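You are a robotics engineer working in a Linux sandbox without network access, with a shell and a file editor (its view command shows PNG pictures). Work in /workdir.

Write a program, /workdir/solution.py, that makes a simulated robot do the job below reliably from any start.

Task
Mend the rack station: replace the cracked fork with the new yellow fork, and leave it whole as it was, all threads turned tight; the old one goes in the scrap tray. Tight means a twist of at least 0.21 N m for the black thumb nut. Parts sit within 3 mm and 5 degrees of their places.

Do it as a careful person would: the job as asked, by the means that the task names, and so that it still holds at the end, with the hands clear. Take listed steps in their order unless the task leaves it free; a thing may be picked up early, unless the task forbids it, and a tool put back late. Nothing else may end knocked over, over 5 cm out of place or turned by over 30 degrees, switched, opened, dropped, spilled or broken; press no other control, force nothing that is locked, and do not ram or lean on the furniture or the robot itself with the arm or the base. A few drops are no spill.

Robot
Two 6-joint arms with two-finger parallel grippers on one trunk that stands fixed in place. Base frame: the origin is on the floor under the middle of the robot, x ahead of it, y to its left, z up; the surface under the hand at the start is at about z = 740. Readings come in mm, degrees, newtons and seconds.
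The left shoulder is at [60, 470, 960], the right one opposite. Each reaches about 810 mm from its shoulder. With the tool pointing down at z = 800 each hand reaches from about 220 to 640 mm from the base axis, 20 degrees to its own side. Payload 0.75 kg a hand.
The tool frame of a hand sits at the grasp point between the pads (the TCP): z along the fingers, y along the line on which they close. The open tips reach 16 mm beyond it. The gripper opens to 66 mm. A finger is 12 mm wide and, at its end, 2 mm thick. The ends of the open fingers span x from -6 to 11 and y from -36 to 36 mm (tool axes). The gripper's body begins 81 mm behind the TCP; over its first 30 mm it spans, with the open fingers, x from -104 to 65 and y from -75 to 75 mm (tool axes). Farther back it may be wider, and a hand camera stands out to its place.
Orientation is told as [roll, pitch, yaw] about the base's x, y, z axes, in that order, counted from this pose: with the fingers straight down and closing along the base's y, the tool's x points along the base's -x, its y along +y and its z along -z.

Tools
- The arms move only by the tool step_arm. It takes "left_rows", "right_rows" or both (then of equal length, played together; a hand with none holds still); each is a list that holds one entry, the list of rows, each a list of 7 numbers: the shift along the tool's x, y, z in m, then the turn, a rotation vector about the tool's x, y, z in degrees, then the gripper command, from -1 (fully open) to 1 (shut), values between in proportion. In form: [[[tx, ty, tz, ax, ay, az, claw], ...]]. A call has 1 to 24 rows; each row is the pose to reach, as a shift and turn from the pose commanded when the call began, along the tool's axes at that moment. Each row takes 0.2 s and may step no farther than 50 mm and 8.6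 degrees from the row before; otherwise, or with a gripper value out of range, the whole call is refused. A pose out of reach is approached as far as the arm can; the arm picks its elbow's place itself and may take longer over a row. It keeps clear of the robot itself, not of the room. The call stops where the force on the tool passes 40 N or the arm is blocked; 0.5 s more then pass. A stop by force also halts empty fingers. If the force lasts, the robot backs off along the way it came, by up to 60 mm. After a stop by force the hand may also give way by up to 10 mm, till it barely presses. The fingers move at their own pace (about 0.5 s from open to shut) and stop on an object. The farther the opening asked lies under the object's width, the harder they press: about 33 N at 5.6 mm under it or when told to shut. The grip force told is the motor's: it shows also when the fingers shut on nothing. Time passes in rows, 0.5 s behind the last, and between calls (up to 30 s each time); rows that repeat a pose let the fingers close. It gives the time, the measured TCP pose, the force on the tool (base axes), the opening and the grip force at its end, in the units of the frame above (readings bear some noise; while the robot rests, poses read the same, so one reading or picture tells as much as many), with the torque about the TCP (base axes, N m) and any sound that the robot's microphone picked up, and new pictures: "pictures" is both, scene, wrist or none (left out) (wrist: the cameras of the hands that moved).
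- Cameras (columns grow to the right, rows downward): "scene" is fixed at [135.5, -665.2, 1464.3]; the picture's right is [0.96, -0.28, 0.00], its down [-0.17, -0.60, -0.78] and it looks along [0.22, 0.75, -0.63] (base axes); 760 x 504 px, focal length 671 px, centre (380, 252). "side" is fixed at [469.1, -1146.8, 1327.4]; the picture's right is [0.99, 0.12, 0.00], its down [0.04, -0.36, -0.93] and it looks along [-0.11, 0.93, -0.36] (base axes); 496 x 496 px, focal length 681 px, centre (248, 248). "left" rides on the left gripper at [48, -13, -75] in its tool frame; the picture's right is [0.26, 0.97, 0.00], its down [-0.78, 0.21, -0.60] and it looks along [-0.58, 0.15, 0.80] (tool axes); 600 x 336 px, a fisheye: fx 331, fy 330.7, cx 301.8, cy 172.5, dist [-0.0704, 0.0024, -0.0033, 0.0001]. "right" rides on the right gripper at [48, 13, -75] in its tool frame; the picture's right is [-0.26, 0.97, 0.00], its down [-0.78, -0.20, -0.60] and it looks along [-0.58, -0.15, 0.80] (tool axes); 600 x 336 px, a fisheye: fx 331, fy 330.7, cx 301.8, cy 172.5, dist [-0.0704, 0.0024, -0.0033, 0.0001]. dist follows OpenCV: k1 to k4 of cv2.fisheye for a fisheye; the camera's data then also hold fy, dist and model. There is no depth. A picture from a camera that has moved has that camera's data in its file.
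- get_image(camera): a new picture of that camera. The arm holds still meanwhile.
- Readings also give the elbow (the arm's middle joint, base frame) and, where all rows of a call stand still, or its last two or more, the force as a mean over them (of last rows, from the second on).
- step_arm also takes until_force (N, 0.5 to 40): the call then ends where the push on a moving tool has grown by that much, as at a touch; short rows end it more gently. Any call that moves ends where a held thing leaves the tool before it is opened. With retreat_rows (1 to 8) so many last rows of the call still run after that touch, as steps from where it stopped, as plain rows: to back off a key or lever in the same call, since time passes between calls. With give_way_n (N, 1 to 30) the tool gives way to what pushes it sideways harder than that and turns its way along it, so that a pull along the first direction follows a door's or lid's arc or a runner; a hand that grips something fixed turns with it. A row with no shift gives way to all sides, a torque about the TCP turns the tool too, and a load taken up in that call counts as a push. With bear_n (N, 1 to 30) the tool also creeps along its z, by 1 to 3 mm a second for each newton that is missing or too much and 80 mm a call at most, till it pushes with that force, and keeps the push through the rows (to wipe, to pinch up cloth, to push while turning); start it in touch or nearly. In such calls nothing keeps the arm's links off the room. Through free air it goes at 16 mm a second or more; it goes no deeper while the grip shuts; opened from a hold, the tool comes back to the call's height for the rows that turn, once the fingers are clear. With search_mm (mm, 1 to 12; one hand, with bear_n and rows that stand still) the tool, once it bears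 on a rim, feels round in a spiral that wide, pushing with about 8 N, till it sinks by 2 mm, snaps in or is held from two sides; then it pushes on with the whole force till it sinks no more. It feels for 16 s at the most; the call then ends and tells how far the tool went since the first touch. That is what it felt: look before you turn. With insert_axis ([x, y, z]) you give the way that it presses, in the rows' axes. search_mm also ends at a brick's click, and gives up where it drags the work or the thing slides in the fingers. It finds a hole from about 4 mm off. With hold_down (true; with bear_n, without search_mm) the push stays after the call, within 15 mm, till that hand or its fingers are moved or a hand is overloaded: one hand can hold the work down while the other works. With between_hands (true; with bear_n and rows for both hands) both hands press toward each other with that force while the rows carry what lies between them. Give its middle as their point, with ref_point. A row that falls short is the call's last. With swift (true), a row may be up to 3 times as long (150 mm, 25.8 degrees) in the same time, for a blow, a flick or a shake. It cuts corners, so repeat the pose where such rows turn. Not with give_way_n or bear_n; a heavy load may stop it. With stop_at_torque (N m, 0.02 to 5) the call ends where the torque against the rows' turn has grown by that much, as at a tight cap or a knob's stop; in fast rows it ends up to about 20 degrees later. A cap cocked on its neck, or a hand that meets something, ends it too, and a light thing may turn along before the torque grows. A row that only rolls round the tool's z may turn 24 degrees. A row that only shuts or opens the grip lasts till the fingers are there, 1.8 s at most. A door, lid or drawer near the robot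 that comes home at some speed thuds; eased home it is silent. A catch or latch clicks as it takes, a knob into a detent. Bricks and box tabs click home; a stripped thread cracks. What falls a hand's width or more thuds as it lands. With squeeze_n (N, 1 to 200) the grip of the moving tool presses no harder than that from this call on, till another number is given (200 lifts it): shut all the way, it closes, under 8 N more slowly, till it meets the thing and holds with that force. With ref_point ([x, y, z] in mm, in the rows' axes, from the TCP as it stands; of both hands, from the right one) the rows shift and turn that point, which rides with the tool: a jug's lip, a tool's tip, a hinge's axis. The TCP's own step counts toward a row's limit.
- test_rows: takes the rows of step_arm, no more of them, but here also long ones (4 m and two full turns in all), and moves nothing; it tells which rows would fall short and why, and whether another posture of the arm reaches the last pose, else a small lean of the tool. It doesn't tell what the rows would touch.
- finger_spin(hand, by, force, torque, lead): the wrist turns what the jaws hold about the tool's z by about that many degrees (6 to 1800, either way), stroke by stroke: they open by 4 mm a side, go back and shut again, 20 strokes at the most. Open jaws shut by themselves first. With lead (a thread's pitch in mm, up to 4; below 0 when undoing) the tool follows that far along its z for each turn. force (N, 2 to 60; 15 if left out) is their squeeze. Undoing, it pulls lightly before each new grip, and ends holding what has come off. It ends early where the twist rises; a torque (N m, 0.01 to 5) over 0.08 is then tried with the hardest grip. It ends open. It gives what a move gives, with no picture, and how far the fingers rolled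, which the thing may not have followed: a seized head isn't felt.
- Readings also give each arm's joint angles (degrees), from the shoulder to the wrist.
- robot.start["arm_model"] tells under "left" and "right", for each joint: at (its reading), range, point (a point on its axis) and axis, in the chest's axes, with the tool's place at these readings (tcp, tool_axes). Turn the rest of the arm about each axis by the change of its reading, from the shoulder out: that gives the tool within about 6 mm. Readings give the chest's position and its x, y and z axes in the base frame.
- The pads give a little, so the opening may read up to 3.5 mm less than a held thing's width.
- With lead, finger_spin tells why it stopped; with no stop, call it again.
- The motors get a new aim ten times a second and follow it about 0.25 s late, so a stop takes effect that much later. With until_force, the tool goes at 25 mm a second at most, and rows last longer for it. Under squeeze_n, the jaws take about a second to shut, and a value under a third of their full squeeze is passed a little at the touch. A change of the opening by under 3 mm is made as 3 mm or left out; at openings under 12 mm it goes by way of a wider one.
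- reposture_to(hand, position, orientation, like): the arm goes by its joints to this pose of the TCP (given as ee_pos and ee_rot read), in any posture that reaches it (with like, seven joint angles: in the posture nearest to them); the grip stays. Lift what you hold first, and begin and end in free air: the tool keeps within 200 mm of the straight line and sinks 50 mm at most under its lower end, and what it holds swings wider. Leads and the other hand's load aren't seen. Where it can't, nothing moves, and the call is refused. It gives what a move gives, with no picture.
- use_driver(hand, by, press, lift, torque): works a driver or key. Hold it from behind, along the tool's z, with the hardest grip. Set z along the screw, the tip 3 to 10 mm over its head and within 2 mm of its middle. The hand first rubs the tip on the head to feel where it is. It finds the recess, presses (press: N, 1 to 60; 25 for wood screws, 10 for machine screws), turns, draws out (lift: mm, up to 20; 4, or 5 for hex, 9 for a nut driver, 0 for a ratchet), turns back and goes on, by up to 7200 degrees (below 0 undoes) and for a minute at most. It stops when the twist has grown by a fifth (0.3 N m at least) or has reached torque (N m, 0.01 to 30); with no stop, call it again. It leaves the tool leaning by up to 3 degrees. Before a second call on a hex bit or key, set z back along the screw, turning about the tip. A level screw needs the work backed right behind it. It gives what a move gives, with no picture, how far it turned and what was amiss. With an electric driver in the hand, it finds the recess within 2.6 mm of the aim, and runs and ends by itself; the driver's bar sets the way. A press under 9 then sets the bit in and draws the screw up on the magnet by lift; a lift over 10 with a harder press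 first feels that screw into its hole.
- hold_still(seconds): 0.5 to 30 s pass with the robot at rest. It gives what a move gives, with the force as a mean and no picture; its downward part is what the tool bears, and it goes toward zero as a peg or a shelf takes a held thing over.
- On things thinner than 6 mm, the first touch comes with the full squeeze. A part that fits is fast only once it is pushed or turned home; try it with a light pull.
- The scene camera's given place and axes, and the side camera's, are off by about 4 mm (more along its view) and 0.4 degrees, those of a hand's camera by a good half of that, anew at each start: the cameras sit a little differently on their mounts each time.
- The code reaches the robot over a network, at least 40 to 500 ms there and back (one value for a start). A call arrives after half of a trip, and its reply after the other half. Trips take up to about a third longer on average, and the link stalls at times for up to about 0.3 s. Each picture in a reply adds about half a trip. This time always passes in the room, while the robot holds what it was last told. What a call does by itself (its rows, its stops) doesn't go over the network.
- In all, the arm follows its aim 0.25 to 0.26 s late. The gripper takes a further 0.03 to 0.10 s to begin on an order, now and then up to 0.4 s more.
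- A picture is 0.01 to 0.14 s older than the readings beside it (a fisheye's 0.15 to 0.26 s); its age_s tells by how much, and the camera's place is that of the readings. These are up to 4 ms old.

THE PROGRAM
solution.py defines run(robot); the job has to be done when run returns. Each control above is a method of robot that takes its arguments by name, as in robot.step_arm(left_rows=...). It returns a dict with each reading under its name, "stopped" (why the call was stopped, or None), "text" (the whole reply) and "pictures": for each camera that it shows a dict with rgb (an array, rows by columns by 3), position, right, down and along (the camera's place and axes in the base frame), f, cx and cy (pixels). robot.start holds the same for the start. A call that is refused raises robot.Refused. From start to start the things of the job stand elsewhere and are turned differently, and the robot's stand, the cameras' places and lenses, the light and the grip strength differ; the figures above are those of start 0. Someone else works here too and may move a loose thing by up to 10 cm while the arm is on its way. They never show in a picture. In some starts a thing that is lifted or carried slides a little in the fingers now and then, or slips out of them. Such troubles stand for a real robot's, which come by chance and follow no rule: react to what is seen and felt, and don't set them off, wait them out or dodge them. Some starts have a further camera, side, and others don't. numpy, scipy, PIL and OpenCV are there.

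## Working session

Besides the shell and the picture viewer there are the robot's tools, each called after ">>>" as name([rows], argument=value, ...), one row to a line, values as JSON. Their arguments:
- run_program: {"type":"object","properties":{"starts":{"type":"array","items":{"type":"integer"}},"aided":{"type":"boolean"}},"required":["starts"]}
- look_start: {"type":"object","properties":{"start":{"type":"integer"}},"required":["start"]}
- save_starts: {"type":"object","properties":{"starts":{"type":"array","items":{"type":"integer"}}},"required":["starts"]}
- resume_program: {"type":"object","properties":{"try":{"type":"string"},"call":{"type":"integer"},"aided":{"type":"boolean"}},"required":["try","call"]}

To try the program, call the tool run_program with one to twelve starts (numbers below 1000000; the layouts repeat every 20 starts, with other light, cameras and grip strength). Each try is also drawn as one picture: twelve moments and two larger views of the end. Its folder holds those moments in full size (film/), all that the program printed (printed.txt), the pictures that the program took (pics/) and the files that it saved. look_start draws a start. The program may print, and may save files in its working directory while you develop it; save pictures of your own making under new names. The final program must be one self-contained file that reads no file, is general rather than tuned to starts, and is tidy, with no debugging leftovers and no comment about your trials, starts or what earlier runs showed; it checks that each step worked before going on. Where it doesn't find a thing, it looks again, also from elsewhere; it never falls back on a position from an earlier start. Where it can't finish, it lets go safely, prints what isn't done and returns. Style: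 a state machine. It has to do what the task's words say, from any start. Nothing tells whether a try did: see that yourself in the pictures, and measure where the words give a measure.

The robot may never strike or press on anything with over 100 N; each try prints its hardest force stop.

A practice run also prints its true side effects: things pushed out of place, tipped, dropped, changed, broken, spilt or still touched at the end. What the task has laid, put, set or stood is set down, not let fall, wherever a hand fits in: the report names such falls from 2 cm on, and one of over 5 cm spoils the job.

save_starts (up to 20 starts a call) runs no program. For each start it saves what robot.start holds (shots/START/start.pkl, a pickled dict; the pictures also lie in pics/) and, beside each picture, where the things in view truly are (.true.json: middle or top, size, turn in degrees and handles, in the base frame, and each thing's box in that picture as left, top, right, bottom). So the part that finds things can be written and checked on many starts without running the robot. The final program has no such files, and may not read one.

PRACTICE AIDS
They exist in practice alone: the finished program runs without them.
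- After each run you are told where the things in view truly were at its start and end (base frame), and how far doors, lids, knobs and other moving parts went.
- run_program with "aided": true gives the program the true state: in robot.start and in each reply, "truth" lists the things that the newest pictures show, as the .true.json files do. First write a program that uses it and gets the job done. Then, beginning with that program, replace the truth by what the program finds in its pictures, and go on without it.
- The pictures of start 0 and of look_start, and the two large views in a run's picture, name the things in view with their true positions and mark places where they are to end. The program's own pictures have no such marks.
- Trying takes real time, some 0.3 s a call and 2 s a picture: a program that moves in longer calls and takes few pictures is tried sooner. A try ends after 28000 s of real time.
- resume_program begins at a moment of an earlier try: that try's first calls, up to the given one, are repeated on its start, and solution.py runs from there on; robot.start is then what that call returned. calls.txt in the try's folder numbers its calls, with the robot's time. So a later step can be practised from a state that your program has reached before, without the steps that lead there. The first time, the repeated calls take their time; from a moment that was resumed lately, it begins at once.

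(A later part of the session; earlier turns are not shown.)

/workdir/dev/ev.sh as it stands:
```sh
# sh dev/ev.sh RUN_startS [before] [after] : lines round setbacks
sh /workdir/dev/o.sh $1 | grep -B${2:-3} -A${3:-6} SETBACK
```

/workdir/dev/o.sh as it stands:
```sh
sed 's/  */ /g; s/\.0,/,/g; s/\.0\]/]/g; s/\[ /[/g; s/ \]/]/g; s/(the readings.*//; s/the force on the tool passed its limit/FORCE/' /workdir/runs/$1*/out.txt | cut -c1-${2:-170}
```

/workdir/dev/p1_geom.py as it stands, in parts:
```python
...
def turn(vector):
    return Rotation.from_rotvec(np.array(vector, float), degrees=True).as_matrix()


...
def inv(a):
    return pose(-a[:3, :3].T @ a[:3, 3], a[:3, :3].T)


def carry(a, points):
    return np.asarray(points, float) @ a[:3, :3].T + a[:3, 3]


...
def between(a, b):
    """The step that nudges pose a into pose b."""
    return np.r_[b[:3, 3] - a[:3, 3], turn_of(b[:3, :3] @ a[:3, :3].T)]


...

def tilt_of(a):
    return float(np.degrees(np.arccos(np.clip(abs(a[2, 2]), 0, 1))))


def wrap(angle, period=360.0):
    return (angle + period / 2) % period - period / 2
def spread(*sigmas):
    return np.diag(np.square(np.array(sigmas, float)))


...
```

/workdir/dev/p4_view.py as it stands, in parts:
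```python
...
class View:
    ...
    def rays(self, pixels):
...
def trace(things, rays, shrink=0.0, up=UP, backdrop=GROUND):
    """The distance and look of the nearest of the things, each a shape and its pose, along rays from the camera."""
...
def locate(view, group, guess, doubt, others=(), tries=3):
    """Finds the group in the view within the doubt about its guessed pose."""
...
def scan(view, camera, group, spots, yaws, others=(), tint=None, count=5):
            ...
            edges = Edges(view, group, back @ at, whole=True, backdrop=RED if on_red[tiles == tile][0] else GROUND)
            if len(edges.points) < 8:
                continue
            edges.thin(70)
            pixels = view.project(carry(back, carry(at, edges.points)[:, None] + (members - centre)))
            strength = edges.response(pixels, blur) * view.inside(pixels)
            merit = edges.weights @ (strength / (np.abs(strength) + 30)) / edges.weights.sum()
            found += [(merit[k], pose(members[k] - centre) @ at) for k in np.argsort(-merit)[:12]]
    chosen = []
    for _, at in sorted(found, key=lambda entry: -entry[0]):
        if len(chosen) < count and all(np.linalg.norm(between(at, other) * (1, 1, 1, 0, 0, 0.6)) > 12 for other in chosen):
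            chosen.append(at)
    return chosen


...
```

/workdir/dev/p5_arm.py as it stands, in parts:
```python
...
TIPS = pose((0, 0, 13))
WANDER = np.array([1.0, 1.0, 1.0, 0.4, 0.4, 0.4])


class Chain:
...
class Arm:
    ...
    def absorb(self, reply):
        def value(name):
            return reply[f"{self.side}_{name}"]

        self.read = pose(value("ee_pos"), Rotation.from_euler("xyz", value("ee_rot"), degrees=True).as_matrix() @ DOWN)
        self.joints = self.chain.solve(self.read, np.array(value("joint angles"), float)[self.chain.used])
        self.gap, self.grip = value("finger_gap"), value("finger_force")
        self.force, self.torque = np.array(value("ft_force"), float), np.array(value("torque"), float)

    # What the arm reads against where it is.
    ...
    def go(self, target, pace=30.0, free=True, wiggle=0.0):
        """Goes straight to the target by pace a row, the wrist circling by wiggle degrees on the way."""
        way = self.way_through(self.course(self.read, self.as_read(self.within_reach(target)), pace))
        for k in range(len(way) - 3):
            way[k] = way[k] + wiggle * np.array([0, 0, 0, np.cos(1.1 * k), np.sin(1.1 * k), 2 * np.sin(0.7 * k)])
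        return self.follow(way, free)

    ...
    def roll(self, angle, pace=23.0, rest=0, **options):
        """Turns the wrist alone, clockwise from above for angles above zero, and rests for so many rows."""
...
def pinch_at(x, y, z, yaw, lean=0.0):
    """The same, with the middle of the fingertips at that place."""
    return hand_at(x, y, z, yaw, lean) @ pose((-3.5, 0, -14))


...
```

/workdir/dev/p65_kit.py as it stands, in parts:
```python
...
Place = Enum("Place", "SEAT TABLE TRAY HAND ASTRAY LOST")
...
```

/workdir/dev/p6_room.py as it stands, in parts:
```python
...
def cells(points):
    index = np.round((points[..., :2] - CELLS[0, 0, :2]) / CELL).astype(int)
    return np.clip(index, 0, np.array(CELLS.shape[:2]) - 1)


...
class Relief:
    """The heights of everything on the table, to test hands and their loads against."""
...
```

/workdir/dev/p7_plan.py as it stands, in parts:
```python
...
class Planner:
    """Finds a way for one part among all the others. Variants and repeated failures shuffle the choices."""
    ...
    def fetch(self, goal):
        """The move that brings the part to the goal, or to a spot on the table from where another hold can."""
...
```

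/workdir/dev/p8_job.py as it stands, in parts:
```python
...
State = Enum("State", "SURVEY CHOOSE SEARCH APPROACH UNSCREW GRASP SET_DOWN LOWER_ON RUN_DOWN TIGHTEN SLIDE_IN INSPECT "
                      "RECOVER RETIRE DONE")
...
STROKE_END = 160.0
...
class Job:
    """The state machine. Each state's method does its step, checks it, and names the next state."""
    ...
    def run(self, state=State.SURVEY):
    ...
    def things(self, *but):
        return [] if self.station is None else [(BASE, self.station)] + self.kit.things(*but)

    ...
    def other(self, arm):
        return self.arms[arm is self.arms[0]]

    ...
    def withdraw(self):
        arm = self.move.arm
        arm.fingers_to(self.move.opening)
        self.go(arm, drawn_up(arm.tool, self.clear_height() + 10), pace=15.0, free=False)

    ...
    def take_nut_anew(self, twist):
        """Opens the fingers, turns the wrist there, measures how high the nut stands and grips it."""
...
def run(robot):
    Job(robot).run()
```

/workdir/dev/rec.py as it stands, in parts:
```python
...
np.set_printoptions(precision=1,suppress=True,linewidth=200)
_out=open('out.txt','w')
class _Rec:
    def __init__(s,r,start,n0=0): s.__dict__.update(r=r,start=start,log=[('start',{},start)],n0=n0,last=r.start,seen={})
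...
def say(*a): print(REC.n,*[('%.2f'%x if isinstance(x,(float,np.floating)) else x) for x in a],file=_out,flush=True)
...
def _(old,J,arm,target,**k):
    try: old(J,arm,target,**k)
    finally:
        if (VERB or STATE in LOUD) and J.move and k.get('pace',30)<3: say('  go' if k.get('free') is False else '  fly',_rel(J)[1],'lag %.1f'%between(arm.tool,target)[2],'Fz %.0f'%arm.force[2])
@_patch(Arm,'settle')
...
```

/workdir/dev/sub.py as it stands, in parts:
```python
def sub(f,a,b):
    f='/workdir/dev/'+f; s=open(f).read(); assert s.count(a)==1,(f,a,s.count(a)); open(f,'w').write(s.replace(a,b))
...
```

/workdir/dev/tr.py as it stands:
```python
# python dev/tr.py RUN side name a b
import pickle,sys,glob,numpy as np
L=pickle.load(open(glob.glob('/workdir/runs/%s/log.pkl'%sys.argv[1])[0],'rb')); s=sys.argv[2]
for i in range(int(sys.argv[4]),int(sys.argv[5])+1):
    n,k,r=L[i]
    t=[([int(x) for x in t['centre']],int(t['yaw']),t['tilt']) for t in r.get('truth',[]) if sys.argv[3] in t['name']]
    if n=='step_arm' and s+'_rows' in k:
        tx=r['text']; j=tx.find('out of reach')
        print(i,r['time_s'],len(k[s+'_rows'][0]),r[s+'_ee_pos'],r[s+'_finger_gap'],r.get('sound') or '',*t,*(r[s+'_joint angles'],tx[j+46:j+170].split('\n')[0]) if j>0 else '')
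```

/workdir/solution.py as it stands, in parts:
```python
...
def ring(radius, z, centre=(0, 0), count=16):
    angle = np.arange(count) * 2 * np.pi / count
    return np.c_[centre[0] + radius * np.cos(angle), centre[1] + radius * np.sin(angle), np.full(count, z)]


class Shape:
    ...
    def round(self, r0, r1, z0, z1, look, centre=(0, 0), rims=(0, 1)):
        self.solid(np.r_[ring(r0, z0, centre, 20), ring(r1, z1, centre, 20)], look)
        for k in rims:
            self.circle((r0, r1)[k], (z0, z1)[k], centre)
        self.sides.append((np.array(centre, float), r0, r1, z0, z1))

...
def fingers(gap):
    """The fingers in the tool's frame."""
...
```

```bash
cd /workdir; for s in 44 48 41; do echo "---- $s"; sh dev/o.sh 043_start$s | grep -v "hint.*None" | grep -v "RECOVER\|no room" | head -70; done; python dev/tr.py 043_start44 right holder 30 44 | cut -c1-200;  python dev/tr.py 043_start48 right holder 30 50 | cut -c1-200
```

```text
---- 44
9 == the tool holder right grip [0] ~0 551 SEAT -> TABLE [-149.9 -285.1] t=18
37 DROP the tool holder at [-135 -85 22]
39 SETBACK Setback('the tool holder has left the hand')
41 SEARCH
53 hint 2 (array([-203, -181, 19]), 89) 17s
60 ident 3 0.52 [-203 -181 20] tip 89 true-belief [1 1 1] yaw -1 tilt 90/89 17s
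63 see l 0.70 906 [-1. -2.4 1.3 -0.2 -0.5 0.2]
78 see l 0.97 30 [2.7 3.4 -4.8 0.3 0. 0.]
93 see l 0.75 977 [0.4 -2.6 0.3 -0.1 0.5 0.]
105 FOUND the tool holder ASTRAY
105 truth ['empty tool holder [-203 -181 21] yaw -7 tilt 90', 'scrap tray [-15 -200 12] yaw -90 tilt 0']
105 cpu 247.09
105 == the right nut right grip [] ~0 545 SEAT -> TABLE [-90. -90.] t=478
114 END t=508 setbacks 1 ['the cracked fork', 'the yellow fork', 'the tool holder']
---- 48
10 == the tool holder right grip [0] ~0 473 SEAT -> TABLE [-149.1 -285.5] t=17
39 DROP the tool holder at [-137 -93 25]
41 SETBACK Setback('the tool holder has left the hand')
43 SEARCH
55 hint 2 (array([-170, -219, 20]), 89) 17s
61 ident 3 0.61 [-170 -219 20] tip 89 true-belief [1 2 1] yaw 0 tilt 90/89 17s
65 see r 0.80 929 [0.1 0.6 2.1 0.7 -0.4 0.2]
108 see l 0.76 232 [-4.8 -0.9 -4.1 0.2 0.2 0.3]
110 FOUND the tool holder ASTRAY
110 truth ['empty tool holder [-170 -218 21] yaw 127 tilt 90']
110 cpu 247.36
110 == the right nut right grip [] ~0 478 SEAT -> TABLE [-89.7 -90.3] t=434
119 END t=464 setbacks 1 ['the cracked fork', 'the yellow fork', 'the tool holder']
---- 41
14 == the tool holder right grip [2] ~20 510 SEAT -> TABLE [-206.7 -276.6] t=38
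44 DROP the tool holder at [-159 -102 22]
46 SETBACK Setback('the tool holder has left the hand')
48 SEARCH
58 hint 2 (array([-121, -211, 21]), 90) 15s
64 ident 3 0.51 [-121 -210 20] tip 89 true-belief [1 0 1] yaw 0 tilt 90/89 24s
67 see l 0.74 908 [-2.2 -0.6 -0. 0.3 0.5 -0.]
88 see l 0.90 203 [6.5 -1.8 -0.6 0.3 -0.1 -0.]
106 see l 0.79 948 [1.6 -2.9 1. -0.2 0.1 -0.]
112 FOUND the tool holder ASTRAY
112 truth ['yellow fork [-91 134 7] yaw 131 tilt 0', 'empty tool holder [-120 -211 21] yaw 178 tilt 90', 'scrap tray [-3 -202 12] yaw -90 tilt 0']
112 cpu 255.71
112 == the tool holder right grip lay 0 leans 43 46 ~46 685 ASTRAY -> TABLE [-206.7 -276.6] t=500
116 holder 0.65 159 [1.8 -3.3 2.6] 
123 SETBACK Setback('the tool holder is not between the fingers')
125 SEARCH
139 hint 2 (array([-122, -205, 19]), 89) 12s
145 ident 3 0.51 [-123 -205 20] tip 89 true-belief [1 1 0] yaw 1 tilt 90/89 23s
175 FOUND the tool holder ASTRAY
175 truth ['yellow fork [-91 134 7] yaw 131 tilt 0', 'empty tool holder [-122 -205 21] yaw -171 tilt 90']
175 cpu 256.83
175 == the tool holder right grip lay 0 leans 24 70 ~70 684 ASTRAY -> TABLE [-206.7 -276.6] t=894
186 SETBACK Setback('the tool holder is not between the fingers')
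188 SEARCH
198 hint 2 (array([-127, -204, 20]), 89) 13s
204 ident 3 0.52 [-127 -204 20] tip 89 true-belief [1 1 1] yaw 0 tilt 90/89 23s
234 FOUND the tool holder ASTRAY
234 truth ['yellow fork [-91 134 7] yaw 131 tilt 0', 'empty tool holder [-126 -204 21] yaw -170 tilt 90']
234 cpu 255.82
234 == the tool holder right grip lay 0 leans 51 38 ~38 669 ASTRAY -> TABLE [-206.7 -276.6] t=1282
238 holder 0.84 85 [0.4 -1. 0.8] 
247 holder 0.42 186 [-0.7 -0.5 -0.3] 
248 SETBACK Setback('the tool holder has left the hand')
250 SEARCH
264 shows the scrap tray ['0.24/126', '0.11/113'] MISSING
264 truth ['yellow fork [-91 134 7] yaw 131 tilt 0', 'empty tool holder [-135 -180 21] yaw -165 tilt 90', 'scrap tray [-22 -167 12] yaw -91 tilt 0']
264 SEARCH
266 pick tray 0.25 (array([414.4, -249.1]), 17)
267 pick tray 0.73 (array([458.1, -185.1]), -179)
267 truth ['yellow fork [-91 134 7] yaw 131 tilt 0', 'empty tool holder [-135 -180 21] yaw -165 tilt 90']
267 SEARCH
271 hint 2 (array([-135, -180, 20]), 89) 12s
277 ident 3 0.53 [-135 -180 20] tip 89 true-belief [1 1 1] yaw 0 tilt 90/89 20s
308 FOUND the tool holder ASTRAY
308 truth ['yellow fork [-91 134 7] yaw 131 tilt 0', 'empty tool holder [-135 -180 21] yaw -165 tilt 90']
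308 cpu 280.95
308 == the tool holder right grip lay 0 leans 31 62 ~62 735 ASTRAY -> TABLE [-213.6 -81.2] t=1726
316 holder 0.46 302 [-0.1 -0.3 -0.1] 
319 holder 0.44 296 [1.7 2.9 0.2] 
321 held 0.11 297 [0. 0. 0. 0. 0. 0.] true-belief [2 3 -4] yaw -6 tilt 73/90
360 held 0.12 312 [0. 0. 0. 0. 0. 0.] true-belief [-4 0 0] yaw -4 tilt 33/0
362 held 0.12 312 [0. 0. 0. 0. 0. 0.] true-belief [-5 -1 0] yaw -4 tilt 33/0
369 SEARCH
396 hint 9 (array([-134, -95, 22]), 90) 19s
403 ident 3 0.54 [-133 -94 20] tip 89 true-belief [1 1 0] yaw 0 tilt 90/89 24s
429 FOUND the tool holder ASTRAY
429 truth ['yellow fork [-91 134 7] yaw 131 tilt 0', 'empty tool holder [-132 -94 21] yaw 95 tilt 90', 'scrap tray [-12 -163 12] yaw -90 tilt 0']
429 cpu 301.71
429 == the tool holder right grip lay 0 leans 38 54 ~54 441 ASTRAY -> TABLE [-213.6 -81.2] t=2280
444 held 0.69 192 [7.4 -0.3 7.8 0.9 10.1 -0.5] true-belief [0 1 -1] yaw 1 tilt 81/81
492 SEARCH
503 hint 1 (array([-212, -77, 61]), 1) 17s
515 ident 3 0.67 [-212 -78 62] tip 0 true-belief [1 1 -1] yaw 0 tilt 0/0 22s
515 FOUND the tool holder TABLE
515 truth ['yellow fork [-91 134 7] yaw 131 tilt 0', 'scrap tray [-11 -164 12] yaw -89 tilt 0']
515 cpu 43.60
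515 == the right nut right grip [] ~0 589 SEAT -> TABLE [-156.8 -158.6] t=2485
522 END t=2519 setbacks 6 ['the cracked fork', 'the yellow fork', 'the tool holder']
30 74.6 7 [275.3, -5.2, 840.9] 28.8  ([276, -12, 824], -89, 2)
32 77.6 4 [274.8, -18.9, 833.8] 28.8  ([276, -26, 817], -89, 3)
33 79.5 5 [273.2, -29.8, 838.8] 28.8  ([274, -36, 822], -89, 3)
34 81.2 4 [272.8, -40.0, 839.5] 28.8  ([273, -46, 823], -89, 2)
35 83.0 5 [273.0, -52.1, 841.7] 28.8  ([274, -58, 825], -90, 2)
36 84.9 5 [271.2, -64.8, 842.0] 28.8  ([272, -71, 825], -90, 2)
37 86.5 4 [270.9, -76.8, 840.7] 28.8  ([271, -83, 824], -90, 2)
38 89.4 9 [270.8, -85.7, 847.5] 0.0  ([202, -191, 761], -7, 90)
39 90.7 2 [270.8, -85.9, 847.5] 0.0  ([202, -191, 761], -7, 90)
40 92.3 2 [271.1, -86.0, 847.1] 65.5  ([202, -191, 761], -7, 90)
41 94.8 8 [271.8, -86.3, 900.9] 65.5  ([202, -191, 761], -7, 90)
42 96.6 4 [272.5, -87.3, 917.1] 65.5  ([202, -191, 761], -7, 90)
43 98.2 4 [269.8, -105.5, 915.4] 65.5  ([202, -191, 761], -7, 90)
44 99.9 4 [267.8, -116.2, 918.1] 65.5  ([202, -191, 761], -7, 90)
30 62.8 6 [286.8, -106.7, 841.3] 29.4  ([284, -112, 827], -90, 1)
31 64.6 6 [278.9, -106.4, 842.0] 29.4  ([275, -112, 828], -90, 1)
33 66.9 4 [278.3, -120.1, 838.9] 29.4  ([275, -126, 825], -90, 1)
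34 68.2 4 [277.1, -130.2, 841.0] 29.4  ([273, -136, 827], -90, 1)
35 69.6 4 [277.2, -142.2, 841.3] 29.4  ([274, -148, 827], -90, 1)
36 71.0 4 [274.9, -154.0, 842.3] 29.4  ([271, -159, 828], -90, 1)
37 72.4 4 [275.3, -165.9, 842.1] 29.4  ([271, -171, 828], -90, 1)
38 73.7 4 [274.4, -178.1, 842.6] 29.4  ([270, -183, 829], -90, 1)
39 75.1 4 [273.7, -189.0, 842.6] 29.4  ([270, -194, 829], -90, 1)
40 77.7 8 [275.0, -200.9, 846.2] 0.0  ([235, -328, 761], 127, 90)
41 78.6 2 [275.0, -200.9, 846.2] 0.0  ([235, -328, 761], 127, 90)
42 80.2 2 [274.7, -200.1, 846.3] 66.0  ([235, -328, 761], 127, 90)
43 82.6 9 [275.4, -200.4, 899.2] 66.0  ([235, -328, 761], 127, 90)
44 84.0 4 [275.9, -200.5, 910.4] 66.0  ([235, -328, 761], 127, 90)
45 85.4 4 [273.2, -207.0, 910.0] 66.0  ([235, -328, 761], 127, 90)
46 86.8 4 [269.5, -217.5, 916.8] 66.0  ([235, -328, 761], 127, 90)
47 89.2 9 [233.5, -336.0, 1030.4] 66.0  ([235, -328, 761], 127, 90)
48 91.7 9 [269.3, -279.9, 913.9] 66.0  ([235, -328, 761], 127, 90)
50 94.6 9 [275.4, -250.7, 912.1] 66.0  ([235, -328, 761], 127, 90)
```

```bash
cd /workdir && cat dev/mk.sh; sh dev/mk.sh; wc solution.py; awk 'length>120{print FILENAME": "FNR": "length}' solution.py | wc -l; awk 'length>120{print FNR": "$0}' solution.py; cat > dev/lint.py <<'E'
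import ast,re,collections
src=open('/workdir/solution.py').read(); t=ast.parse(src)
names=collections.Counter(re.findall(r'[A-Za-z_]\w*',re.sub(r'""".*?"""|#.*','',src,flags=re.S if 0 else 0)))
for n in ast.walk(t):
    ds=[]
    if isinstance(n,(ast.FunctionDef,ast.ClassDef)): ds=[n.name]
    elif isinstance(n,(ast.Import,ast.ImportFrom)): ds=[a.asname or a.name for a in n.names]
    elif isinstance(n,ast.Name) and isinstance(n.ctx,ast.Store): ds=[n.id]
    elif isinstance(n,ast.arg): ds=[n.arg]
    for d in ds:
        if names[d]<2: print('unused',d,n.lineno)
loads={n.attr for n in ast.walk(t) if isinstance(n,ast.Attribute) and isinstance(n.ctx,ast.Load)}
print('attrs never read',{n.attr for n in ast.walk(t) if isinstance(n,ast.Attribute) and isinstance(n.ctx,ast.Store)}-loads)
for f in ast.walk(t):
    if isinstance(f,ast.FunctionDef):
        used={n.id for n in ast.walk(f) if isinstance(n,ast.Name) and isinstance(n.ctx,ast.Load)}
        st={n.id for n in ast.walk(f) if isinstance(n,ast.Name) and isinstance(n.ctx,ast.Store)}|{a.arg for a in f.args.args}
        if st-used-{'_','self'}: print('local',f.name,st-used-{'_','self'})
print('triple blanks',[src[:m.start()].count('\n')+1 for m in re.finditer(r'\n{4,}',src)])
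E
python dev/lint.py; head -30 solution.py
```

```text
cd /workdir/dev; cat p1_geom.py p2_shapes.py p3_parts.py p4_view.py p5_arm.py p6_room.py p65_kit.py p7_plan.py p75_find.py p8_job.py "$@" > ../solution.py
  2221  12440 103565 solution.py
11
484:         sides = [trace(things, view.rays(pixels + 1.3 * k * normals), 0, view.told[2, :3], backdrop)[1] for k in (-1, 1)]
638:         if len(chosen) < count and all(np.linalg.norm(between(at, other) * (1, 1, 1, 0, 0, 0.6)) > 12 for other in chosen):
735:         self.mount = inv(locate(view, fingers(self.gap), inv(view.told) @ self.read, spread(2, 2, 2.5, .25, .25, .25)).at)
977:     for corners in sorted((carry(at, hull) for shape, at in things for hull in shape.hulls), key=lambda c: c[:, 2].max()):
978:         cv2.fillConvexPoly(heights, cv2.convexHull(cells(corners)[:, ::-1].astype(np.int32)), float(corners[:, 2].max()))
1160:     grips = [pinch_at(0, 0, 62.5, way * yaw, lean) for yaw, lean, way in product((60, 30, 90, 0, 135), (0, 20), (1, -1))]
1257:         return np.random.default_rng([self.variant, self.kit.all.index(self.part), self.part.failures]).normal(size=count)
1368:         """The move that lays a part that has gone astray where the next can take it: upright, else a step nearer that."""
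1456:     points = carry(at, np.concatenate([ring(radius, 19 if facing > 0 else 7.1, count=60) for radius in (8.5, 10, 11.5)]))
1641:         return Relief(np.maximum(self.ground, np.float32(floor)), self.things() + [(part.shape, part.at) for part in lost])
1713:         """Pictures of a spot from the sides that show most of it, as near to that distance and lean as a hand may go."""
unused tilt_of 77
unused survey 1872
unused choose 1894
unused search 1909
unused approach 1942
unused grasp 1973
unused unscrew 2018
unused set_down 2033
unused lower_on 2065
unused tighten 2110
unused slide_in 2127
unused inspect 2173
unused recover 2181
unused retire 2201
attrs never read {'force'}
triple blanks []
from dataclasses import dataclass
from enum import Enum
from itertools import chain, islice, product

import cv2
import numpy as np
from scipy.ndimage import maximum_filter1d
from scipy.spatial import ConvexHull
from scipy.spatial.transform import Rotation

# --------------------------------------------------------------------------
# Poses (4 x 4, millimetres and degrees)
# --------------------------------------------------------------------------

DOWN = np.diag([-1.0, 1.0, -1.0])
UP = np.array([0.0, 0.0, 1.0])


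def unit(v):
    return v / (np.linalg.norm(v, axis=-1, keepdims=True) + 1e-12)


def turn(vector):
    return Rotation.from_rotvec(np.array(vector, float), degrees=True).as_matrix()


def turn_of(matrix):
    return Rotation.from_matrix(matrix[:3, :3]).as_rotvec(degrees=True)
```

```bash
cd /workdir && cat > /tmp/e.py <<'E'
exec(open('/workdir/dev/sub.py').read())
sub('p1_geom.py','from dataclasses import dataclass\n','''"""Mends the rack station: the cracked fork goes into the scrap tray, and the yellow fork takes its place.

The holder, both thumb nuts, the clamp bar and the cracked fork come off in turn. The yellow fork goes on, the rest goes
back, and the nuts are turned tight. Things are found by fitting their shapes to the edges in the pictures; the same
fits tell where a hand truly is. Before each move the program chooses anew from where all parts are, so a part that has
fallen or been moved is looked for and then fetched like any other.
"""

from dataclasses import dataclass
''')
sub('p1_geom.py','''def tilt_of(a):
    return float(np.degrees(np.arccos(np.clip(abs(a[2, 2]), 0, 1))))


''','')
sub('p4_view.py','''        sides = [trace(things, view.rays(pixels + 1.3 * k * normals), 0, view.told[2, :3], backdrop)[1] for k in (-1, 1)]''','''        up = view.told[2, :3]
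        sides = [trace(things, view.rays(pixels + 1.3 * k * normals), 0, up, backdrop)[1] for k in (-1, 1)]''')
sub('p4_view.py','''    chosen = []
    for _, at in sorted(found, key=lambda entry: -entry[0]):
        if len(chosen) < count and all(np.linalg.norm(between(at, other) * (1, 1, 1, 0, 0, 0.6)) > 12 for other in chosen):''','''    chosen, weights = [], np.array([1, 1, 1, 0, 0, 0.6])
    for _, at in sorted(found, key=lambda entry: -entry[0]):
        if len(chosen) < count and all(np.linalg.norm(between(at, other) * weights) > 12 for other in chosen):''')
sub('p5_arm.py','''        self.mount = inv(locate(view, fingers(self.gap), inv(view.told) @ self.read, spread(2, 2, 2.5, .25, .25, .25)).at)''','''        self.mount = inv(locate(view, fingers(self.gap), inv(view.told) @ self.read, MOUNT_DOUBT).at)''')
sub('p5_arm.py','''WANDER = np.array([1.0, 1.0, 1.0, 0.4, 0.4, 0.4])
''','''WANDER = np.array([1.0, 1.0, 1.0, 0.4, 0.4, 0.4])
MOUNT_DOUBT = spread(2, 2, 2.5, 0.25, 0.25, 0.25)
''')
sub('p5_arm.py','''        self.gap, self.grip = value("finger_gap"), value("finger_force")
        self.force, self.torque = np.array(value("ft_force"), float), np.array(value("torque"), float)
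''','''        self.gap, self.torque = value("finger_gap"), np.array(value("torque"), float)
''')
sub('p6_room.py','''    for corners in sorted((carry(at, hull) for shape, at in things for hull in shape.hulls), key=lambda c: c[:, 2].max()):
        cv2.fillConvexPoly(heights, cv2.convexHull(cells(corners)[:, ::-1].astype(np.int32)), float(corners[:, 2].max()))
''','''    hulls = [carry(at, hull) for shape, at in things for hull in shape.hulls]
    for hull in sorted(hulls, key=lambda hull: hull[:, 2].max()):
        cv2.fillConvexPoly(heights, cv2.convexHull(cells(hull)[:, ::-1].astype(np.int32)), float(hull[:, 2].max()))
''')
sub('p65_kit.py','''    grips = [pinch_at(0, 0, 62.5, way * yaw, lean) for yaw, lean, way in product((60, 30, 90, 0, 135), (0, 20), (1, -1))]''','''    grips = [pinch_at(0, 0, 62.5, way * yaw, lean)
             for yaw, lean, way in product((60, 30, 90, 0, 135), (0, 20), (1, -1))]''')
sub('p7_plan.py','''        return np.random.default_rng([self.variant, self.kit.all.index(self.part), self.part.failures]).normal(size=count)''','''        seed = self.variant, self.kit.all.index(self.part), self.part.failures
        return np.random.default_rng(seed).normal(size=count)''')
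sub('p7_plan.py','''"""The move that lays a part that has gone astray where the next can take it: upright, else a step nearer that."""''','''"""The move that lays a stray part where the next can take it: upright, or else a step nearer to that."""''')
sub('p75_find.py','''    points = carry(at, np.concatenate([ring(radius, 19 if facing > 0 else 7.1, count=60) for radius in (8.5, 10, 11.5)]))''','''    face = 19 if facing > 0 else 7.1
    points = carry(at, np.concatenate([ring(radius, face, count=60) for radius in (8.5, 10, 11.5)]))''')
sub('p8_job.py','''        return Relief(np.maximum(self.ground, np.float32(floor)), self.things() + [(part.shape, part.at) for part in lost])''','''        things = self.things() + [(part.shape, part.at) for part in lost]
        return Relief(np.maximum(self.ground, np.float32(floor)), things)''')
sub('p8_job.py','''"""Pictures of a spot from the sides that show most of it, as near to that distance and lean as a hand may go."""''','''"""Pictures of a spot from the sides that show most of it, as near to that distance and lean as may be."""''')
sub('rec.py','''_out=open('out.txt','w')''','''_out=open('out.txt','w')
def tilt_of(a): return float(np.degrees(np.arccos(np.clip(abs(a[2, 2]), 0, 1))))''')
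sub('rec.py',""",'Fz %.0f'%arm.force[2]""",'')
E
python /tmp/e.py; echo 'def tilt_of(a): return float(np.degrees(np.arccos(np.clip(abs(a[2, 2]), 0, 1))))' >> dev/base.py; sh dev/mk.sh; awk 'length>120{print FNR": "$0}' solution.py; python dev/lint.py | grep -v "^unused [a-z_]* \(18\|19\|2\)[0-9]*$"; python -c "import solution"
sh dev/r.sh "" "" && cat >> dev/opts.py <<'E'
def EXP(J):
    def probe(J,tag):
        ts=[]; arm=J.move.arm; J.take_nut_anew(STROKE_END-60); t0=arm.twist; rest=float(arm.resistance)
        for _ in range(9): arm.roll(-3); ts.append((round(arm.twist-t0),round(-float(arm.resistance),2)))
        say('  BREAK',tag,J.move.part.name,'rest %.2f'%rest,ts)
    old=Job.unscrew; seen=[]
    def un(J):
        if len(seen)<2: seen.append(1); probe(J,'first'); return old(J)
        probe(J,'end'); J.withdraw(); seen.append(1)
        return State.DONE if len(seen)==4 else nxt(J,J.kit.nuts[0])
    def nxt(J,nut):
        J.move=Planner(nut,J.kit,J.arms,J.station,J.ground).fetch(Place.TABLE); return State.APPROACH
    oc=Job.choose
    def ch(J):
        if len(seen)==2 and J.kit.new_fork.place is Place.SEAT and all(n.tight and n.place is Place.SEAT for n in J.kit.nuts): return nxt(J,J.kit.nuts[1])
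        return oc(J)
    Job.unscrew=un; Job.choose=ch; J.run()
E
```

```text
attrs never read set()
triple blanks []
```

>>> run_program(starts=[60,63,66,72], aided=true)

```text
start 60: the program ran to its end; ended at 1365 s after 752 calls; force stops 0; side effects: none; picture: runs/044_start60/film.png
truly, at the start (base frame, mm): yellow fork middle [335.0, 98.0, 747.0], turned 46.0 degrees; clamp bar middle [455.0, -10.0, 830.0], turned -90.0 degrees; empty tool holder middle [395.0, -10.0, 831.0], turned -90.0 degrees; black thumb nut middle [455.0, 38.0, 845.0], turned -90.0 degrees; black thumb nut middle [455.0, -58.0, 845.0], turned -90.0 degrees; cracked fork middle [425.0, -10.0, 817.0], turned -90.0 degrees; fork scrap top [440.0, -210.0, 744.0], turned -90.0 degrees; scrap tray middle [440.0, -210.0, 752.0], turned -90.0 degrees; long sanding strip middle [460.0, -380.0, 763.0], turned 0.0 degrees; flange disc middle [355.0, -380.0, 744.0], turned -90.0 degrees; long sanding strip middle [460.0, -418.0, 763.0], turned 0.0 degrees; rack station leaflet middle [637.0, -10.0, 873.0], turned -90.0 degrees; long sanding strip middle [460.0, -456.0, 763.0], turned 0.0 degrees; flange disc middle [355.0, -470.0, 744.0], turned -90.0 degrees; long strip rack middle [460.0, -475.0, 747.0], turned -90.0 degrees; long sanding strip middle [460.0, -494.0, 763.0], turned 0.0 degrees
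truly, at the end (base frame, mm): yellow fork middle [425.0, -10.0, 817.0], turned -90.0 degrees; clamp bar middle [455.0, -10.0, 830.0], turned -90.0 degrees; empty tool holder middle [488.0, 258.0, 802.0], turned -90.0 degrees; black thumb nut middle [455.0, 38.0, 846.0], turned 72.0 degrees; black thumb nut middle [455.0, -58.0, 845.0], turned -120.0 degrees; cracked fork middle [436.0, -211.0, 751.0], turned -89.0 degrees; fork scrap top [440.0, -212.0, 744.0], turned -90.0 degrees; rack station leaflet middle [637.0, -10.0, 873.0], turned -90.0 degrees; scrap tray middle [440.0, -212.0, 752.0], turned -90.0 degrees; long sanding strip middle [460.0, -380.0, 763.0], turned 0.0 degrees; flange disc middle [355.0, -380.0, 744.0], turned -90.0 degrees; long sanding strip middle [460.0, -418.0, 763.0], turned 0.0 degrees; long sanding strip middle [460.0, -456.0, 763.0], turned 0.0 degrees; long strip rack middle [460.0, -475.0, 747.0], turned -90.0 degrees; flange disc middle [355.0, -470.0, 744.0], turned -90.0 degrees
approach: the right nut is not where it was

start 63: the program ran to its end; ended at 1225 s after 423 calls; force stops 0; side effects: fork nut on the floor; picture: runs/044_start63/film.png
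truly, at the start (base frame, mm): yellow fork middle [359.0, 84.0, 747.0], turned -91.0 degrees; clamp bar middle [455.0, -60.0, 830.0], turned -90.0 degrees; empty tool holder middle [395.0, -60.0, 831.0], turned -90.0 degrees; black thumb nut middle [455.0, -12.0, 845.0], turned -90.0 degrees; black thumb nut middle [455.0, -108.0, 845.0], turned -90.0 degrees; cracked fork middle [425.0, -60.0, 817.0], turned -90.0 degrees; fork scrap top [440.0, -260.0, 744.0], turned -90.0 degrees; scrap tray middle [440.0, -260.0, 752.0], turned -90.0 degrees; long sanding strip middle [460.0, -430.0, 763.0], turned 0.0 degrees; flange disc middle [355.0, -430.0, 744.0], turned -90.0 degrees; rack station leaflet middle [637.0, -60.0, 873.0], turned -90.0 degrees; long sanding strip middle [460.0, -468.0, 763.0], turned 0.0 degrees; long sanding strip middle [460.0, -506.0, 763.0], turned 0.0 degrees; flange disc middle [355.0, -520.0, 744.0], turned -90.0 degrees; long strip rack middle [460.0, -525.0, 747.0], turned -90.0 degrees; long sanding strip middle [460.0, -544.0, 763.0], turned 0.0 degrees
truly, at the end (base frame, mm): yellow fork middle [359.0, 84.0, 747.0], turned -91.0 degrees; clamp bar middle [455.0, -60.0, 830.0], turned -90.0 degrees; empty tool holder middle [260.0, -343.0, 802.0], turned -91.0 degrees; black thumb nut middle [455.0, -12.0, 845.0], turned -90.0 degrees; black thumb nut middle [-1507.0, -142.0, 15.0], turned -41.0 degrees; cracked fork middle [425.0, -60.0, 817.0], turned -90.0 degrees; fork scrap top [440.0, -260.0, 744.0], turned -90.0 degrees; flange disc middle [355.0, -430.0, 744.0], turned -90.0 degrees; scrap tray middle [440.0, -260.0, 752.0], turned -90.0 degrees; flange disc middle [355.0, -520.0, 744.0], turned -90.0 degrees;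 long sanding strip middle [460.0, -430.0, 763.0], turned 0.0 degrees; long sanding strip middle [460.0, -468.0, 763.0], turned 0.0 degrees; long sanding strip middle [460.0, -506.0, 763.0], turned 0.0 degrees; slotted hub middle [345.0, -610.0, 758.0], turned -90.0 degrees; long sanding strip middle [460.0, -544.0, 763.0], turned 0.0 degrees; long strip rack middle [460.0, -525.0, 747.0], turned -90.0 degrees
set_down: the right nut has left the hand
search: the right nut is nowhere to be seen
search: the right nut is nowhere to be seen
search: the right nut is nowhere to be seen
not done: the cracked fork is not in the scrap tray
not done: the yellow fork is not on its seat
not done: the right nut is not on its seat
not done: the tool holder is not on its seat
not done: the right nut is not tight

start 66: the program ran to its end; ended at 1294 s after 721 calls; force stops 0; side effects: none; picture: runs/044_start66/film.png
truly, at the start (base frame, mm): yellow fork middle [417.0, 292.0, 747.0], turned -12.0 degrees; clamp bar middle [455.0, 90.0, 830.0], turned -90.0 degrees; empty tool holder middle [395.0, 90.0, 831.0], turned -90.0 degrees; black thumb nut middle [455.0, 138.0, 845.0], turned -90.0 degrees; black thumb nut middle [455.0, 42.0, 845.0], turned -90.0 degrees; cracked fork middle [425.0, 90.0, 817.0], turned -90.0 degrees; fork scrap top [440.0, -110.0, 744.0], turned -90.0 degrees; scrap tray middle [440.0, -110.0, 752.0], turned -90.0 degrees; flange disc middle [355.0, -280.0, 744.0], turned -90.0 degrees; long sanding strip middle [460.0, -280.0, 763.0], turned 0.0 degrees; long sanding strip middle [460.0, -318.0, 763.0], turned 0.0 degrees; rack station leaflet middle [637.0, 90.0, 873.0], turned -90.0 degrees; long sanding strip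 middle [460.0, -356.0, 763.0], turned 0.0 degrees; flange disc middle [355.0, -370.0, 744.0], turned -90.0 degrees; long strip rack middle [460.0, -375.0, 747.0], turned -90.0 degrees; long sanding strip middle [460.0, -394.0, 763.0], turned 0.0 degrees
truly, at the end (base frame, mm): yellow fork middle [425.0, 90.0, 817.0], turned -90.0 degrees; clamp bar middle [455.0, 90.0, 830.0], turned -90.0 degrees; empty tool holder middle [266.0, 343.0, 802.0], turned -91.0 degrees; black thumb nut middle [455.0, 138.0, 845.0], turned 6.0 degrees; black thumb nut middle [455.0, 42.0, 846.0], turned -160.0 degrees; cracked fork middle [432.0, -111.0, 751.0], turned -90.0 degrees; fork scrap top [440.0, -110.0, 744.0], turned -90.0 degrees; rack station leaflet middle [637.0, 90.0, 873.0], turned -90.0 degrees; scrap tray middle [440.0, -110.0, 752.0], turned -90.0 degrees; flange disc middle [355.0, -370.0, 744.0], turned -90.0 degrees; flange disc middle [355.0, -280.0, 744.0], turned -90.0 degrees; slotted hub middle [345.0, -460.0, 758.0], turned -90.0 degrees; long sanding strip middle [460.0, -318.0, 763.0], turned 0.0 degrees; long sanding strip middle [460.0, -356.0, 763.0], turned 0.0 degrees; long sanding strip middle [460.0, -280.0, 763.0], turned 0.0 degrees; long sanding strip middle [460.0, -394.0, 763.0], turned 0.0 degrees
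lower_on: the clamp bar has left the hand

start 72: the program ran to its end; ended at 1587 s after 820 calls; force stops 0; side effects: none; picture: runs/044_start72/film.png
truly, at the start (base frame, mm): yellow fork middle [318.0, 317.0, 747.0], turned -137.0 degrees; clamp bar middle [405.0, 90.0, 830.0], turned -90.0 degrees; empty tool holder middle [345.0, 90.0, 831.0], turned -90.0 degrees; black thumb nut middle [405.0, 138.0, 845.0], turned -90.0 degrees; black thumb nut middle [405.0, 42.0, 845.0], turned -90.0 degrees; cracked fork middle [375.0, 90.0, 817.0], turned -90.0 degrees; fork scrap top [390.0, -110.0, 744.0], turned -90.0 degrees; scrap tray middle [390.0, -110.0, 752.0], turned -90.0 degrees; rack station leaflet middle [591.0, 97.0, 873.0], turned -90.0 degrees; flange disc middle [305.0, -280.0, 744.0], turned -90.0 degrees; long sanding strip middle [410.0, -280.0, 763.0], turned 0.0 degrees; long sanding strip middle [410.0, -318.0, 763.0], turned 0.0 degrees; long sanding strip middle [410.0, -356.0, 763.0], turned 0.0 degrees; flange disc middle [305.0, -370.0, 744.0], turned -90.0 degrees
truly, at the end (base frame, mm): yellow fork middle [375.0, 90.0, 817.0], turned -90.0 degrees; clamp bar middle [405.0, 90.0, 830.0], turned -90.0 degrees; empty tool holder middle [434.0, 344.0, 802.0], turned -90.0 degrees; black thumb nut middle [405.0, 138.0, 845.0], turned -39.0 degrees; black thumb nut middle [405.0, 42.0, 846.0], turned 100.0 degrees; cracked fork middle [386.0, -109.0, 751.0], turned -106.0 degrees; fork scrap top [390.0, -110.0, 744.0], turned -90.0 degrees; rack station leaflet middle [591.0, 97.0, 873.0], turned -90.0 degrees; scrap tray middle [390.0, -110.0, 752.0], turned -90.0 degrees; flange disc middle [305.0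, -280.0, 744.0], turned -90.0 degrees; flange disc middle [305.0, -370.0, 744.0], turned -90.0 degrees; slotted hub middle [295.0, -460.0, 758.0], turned -90.0 degrees; long sanding strip middle [410.0, -318.0, 763.0], turned 0.0 degrees; long sanding strip middle [410.0, -356.0, 763.0], turned 0.0 degrees; long sanding strip middle [410.0, -280.0, 763.0], turned 0.0 degrees; long sanding strip middle [410.0, -394.0, 763.0], turned 0.0 degrees
set_down: the right nut has left the hand
```

```bash
cd /workdir; for s in 60 66 72; do sh dev/o.sh 044_start$s 260 | grep BREAK; done; for s in 63 66 72; do echo "--- $s"; sh dev/ev.sh 044_start$s 4 7 | grep -v "hint.*None" | head -14; done
```

```text
87 BREAK first the right nut rest -0.05 [(-3, 0.33), (-5, 0.41), (-8, 0.44), (-11, 0.4), (-14, 0.35), (-17, 0.31), (-20, 0.26), (-24, 0.2), (-26, 0.16)]
173 BREAK first the left nut rest 0.01 [(-2, 0.32), (-5, 0.2), (-9, 0.08), (-11, 0.23), (-14, 0.35), (-17, 0.34), (-20, 0.35), (-23, 0.31), (-26, 0.28)]
724 BREAK end the left nut rest 0.14 [(-2, 0.2), (-5, 0.15), (-8, 0.2), (-11, 0.21), (-14, 0.37), (-17, 0.37), (-20, 0.34), (-23, 0.18), (-26, 0.2)]
750 BREAK end the right nut rest 0.12 [(-2, 0.22), (-5, 0.33), (-8, 0.42), (-11, 0.33), (-14, 0.36), (-17, 0.12), (-21, 0.11), (-23, 0.2), (-26, 0.29)]
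84 BREAK first the right nut rest 0.05 [(-2, 0.24), (-5, 0.31), (-8, 0.41), (-11, 0.41), (-14, 0.42), (-17, 0.36), (-20, 0.32), (-23, 0.29), (-26, 0.25)]
182 BREAK first the left nut rest 0.04 [(-2, 0.36), (-5, 0.34), (-8, 0.35), (-11, 0.29), (-14, 0.29), (-17, 0.22), (-20, 0.18), (-24, 0.11), (-26, 0.12)]
696 BREAK end the left nut rest 0.06 [(-2, 0.3), (-5, 0.45), (-8, 0.41), (-10, 0.55), (-14, 0.43), (-17, 0.38), (-20, 0.17), (-23, 0.19), (-26, 0.24)]
719 BREAK end the right nut rest 0.01 [(-2, 0.35), (-5, 0.33), (-8, 0.28), (-11, 0.19), (-14, 0.11), (-17, 0.27), (-20, 0.4), (-23, 0.3), (-26, 0.23)]
89 BREAK first the right nut rest 0.02 [(-2, 0.26), (-5, 0.27), (-8, 0.19), (-11, 0.3), (-14, 0.37), (-17, 0.45), (-20, 0.38), (-23, 0.36), (-26, 0.33)]
319 BREAK first the left nut rest 0.04 [(-3, 0.15), (-5, 0.27), (-8, 0.32), (-11, 0.36), (-14, 0.38), (-17, 0.33), (-20, 0.27), (-23, 0.24), (-26, 0.2)]
795 BREAK end the left nut rest 0.00 [(-2, 0.48), (-5, 0.45), (-8, 0.47), (-11, 0.12), (-14, 0.16), (-17, 0.19), (-20, 0.31), (-23, 0.36), (-26, 0.14)]
818 BREAK end the right nut rest -0.03 [(-2, 0.24), (-5, 0.29), (-8, 0.25), (-11, 0.24), (-14, 0.23), (-17, 0.15), (-20, 0.21), (-23, 0.18), (-26, 0.18)]
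--- 63
9 == the tool holder right grip [0] ~0 534 SEAT -> TABLE [-195.3 -284.8] t=18
66 == the right nut right grip [] ~0 540 SEAT -> TABLE [-90.1 -89.9] t=141
87 BREAK first the right nut rest 0.04 [(-2, 0.25), (-5, 0.15), (-8, 0.3), (-11, 0.36), (-14, 0.43), (-17, 0.41), (-20, 0.38), (-23, 0.36), (-26, 0.34)]
134 ! stopped in row 5 (right hand): the held thing left the tool; the commanded pose is now the 
134 SETBACK Setback('the right nut has left the hand')
134 RECOVER
136 SEARCH
142 hint 2 (array([-1, 38, 113]), 90) 4s
147 see l 0.73 698 [0.2 -5. -3.3 -0.4 0.5 0.1]
151 ident 3 0.16 [-26 5 96] tip 42 true-belief [26 43 9] yaw 0 tilt 0/42 10s
--
232 SETBACK DeadEnd('the right nut is nowhere to be seen')
232 truth ['black thumb nut [-1962 -82 -725] yaw -41 tilt 90']
232 RECOVER
--- 66
383 placed [0.5 -0.5 0. -0. -0. -0.2] true-belief [-1 -1 0] yaw 0 tilt 0/0
383 == the clamp bar left grip [0] ~0 541 TABLE -> SEAT [0. 0.] t=664
399 LOWER_ON
400 ! stopped in row 5 (left hand): the held thing left the tool; the commanded pose is now the 
400 SETBACK Setback('the clamp bar has left the hand')
400 RECOVER
402 SEARCH
408 shows the scrap tray ['0.61/34', '0.00/0'] 
408 hint 1 (array([-137, 74, 6]), 0) 8s
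415 see r 0.75 475 [4.2 -1.3 0.3 0.4 -0.9 -1.8]
419 ident 3 0.78 [-138 74 4] tip 1 true-belief [2 0 1] yaw 0 tilt 0/1 22s
419 FOUND the clamp bar TABLE
--- 72
33 held 0.70 229 [-4.9 1. -0.8 -0.8 -4.7 -0.5] true-belief [0 -1 0] yaw 0 tilt 5/5
68 == the right nut left grip [] ~0 560 SEAT -> TABLE [-74.4 105.4] t=138
89 BREAK first the right nut rest 0.02 [(-2, 0.26), (-5, 0.27), (-8, 0.19), (-11, 0.3), (-14, 0.37), (-17, 0.45), (-20, 0.38), (-23, 0.36), (-26, 0.33)]
135 ! stopped in row 8 (left hand): the held thing left the tool; the commanded pose is now the 
135 SETBACK Setback('the right nut has left the hand')
135 RECOVER
137 SEARCH
144 hint 2 (array([-183, -23, 9]), 0) 4s
150 see r 0.91 150 [-6.1 -2. -4.6 -0.4 0.4 -0.5]
167 ident 3 0.76 [-185 -28 10] tip 180 true-belief [1 1 -1] yaw 0 tilt 180/0 10s
167 FOUND the right nut ASTRAY
```

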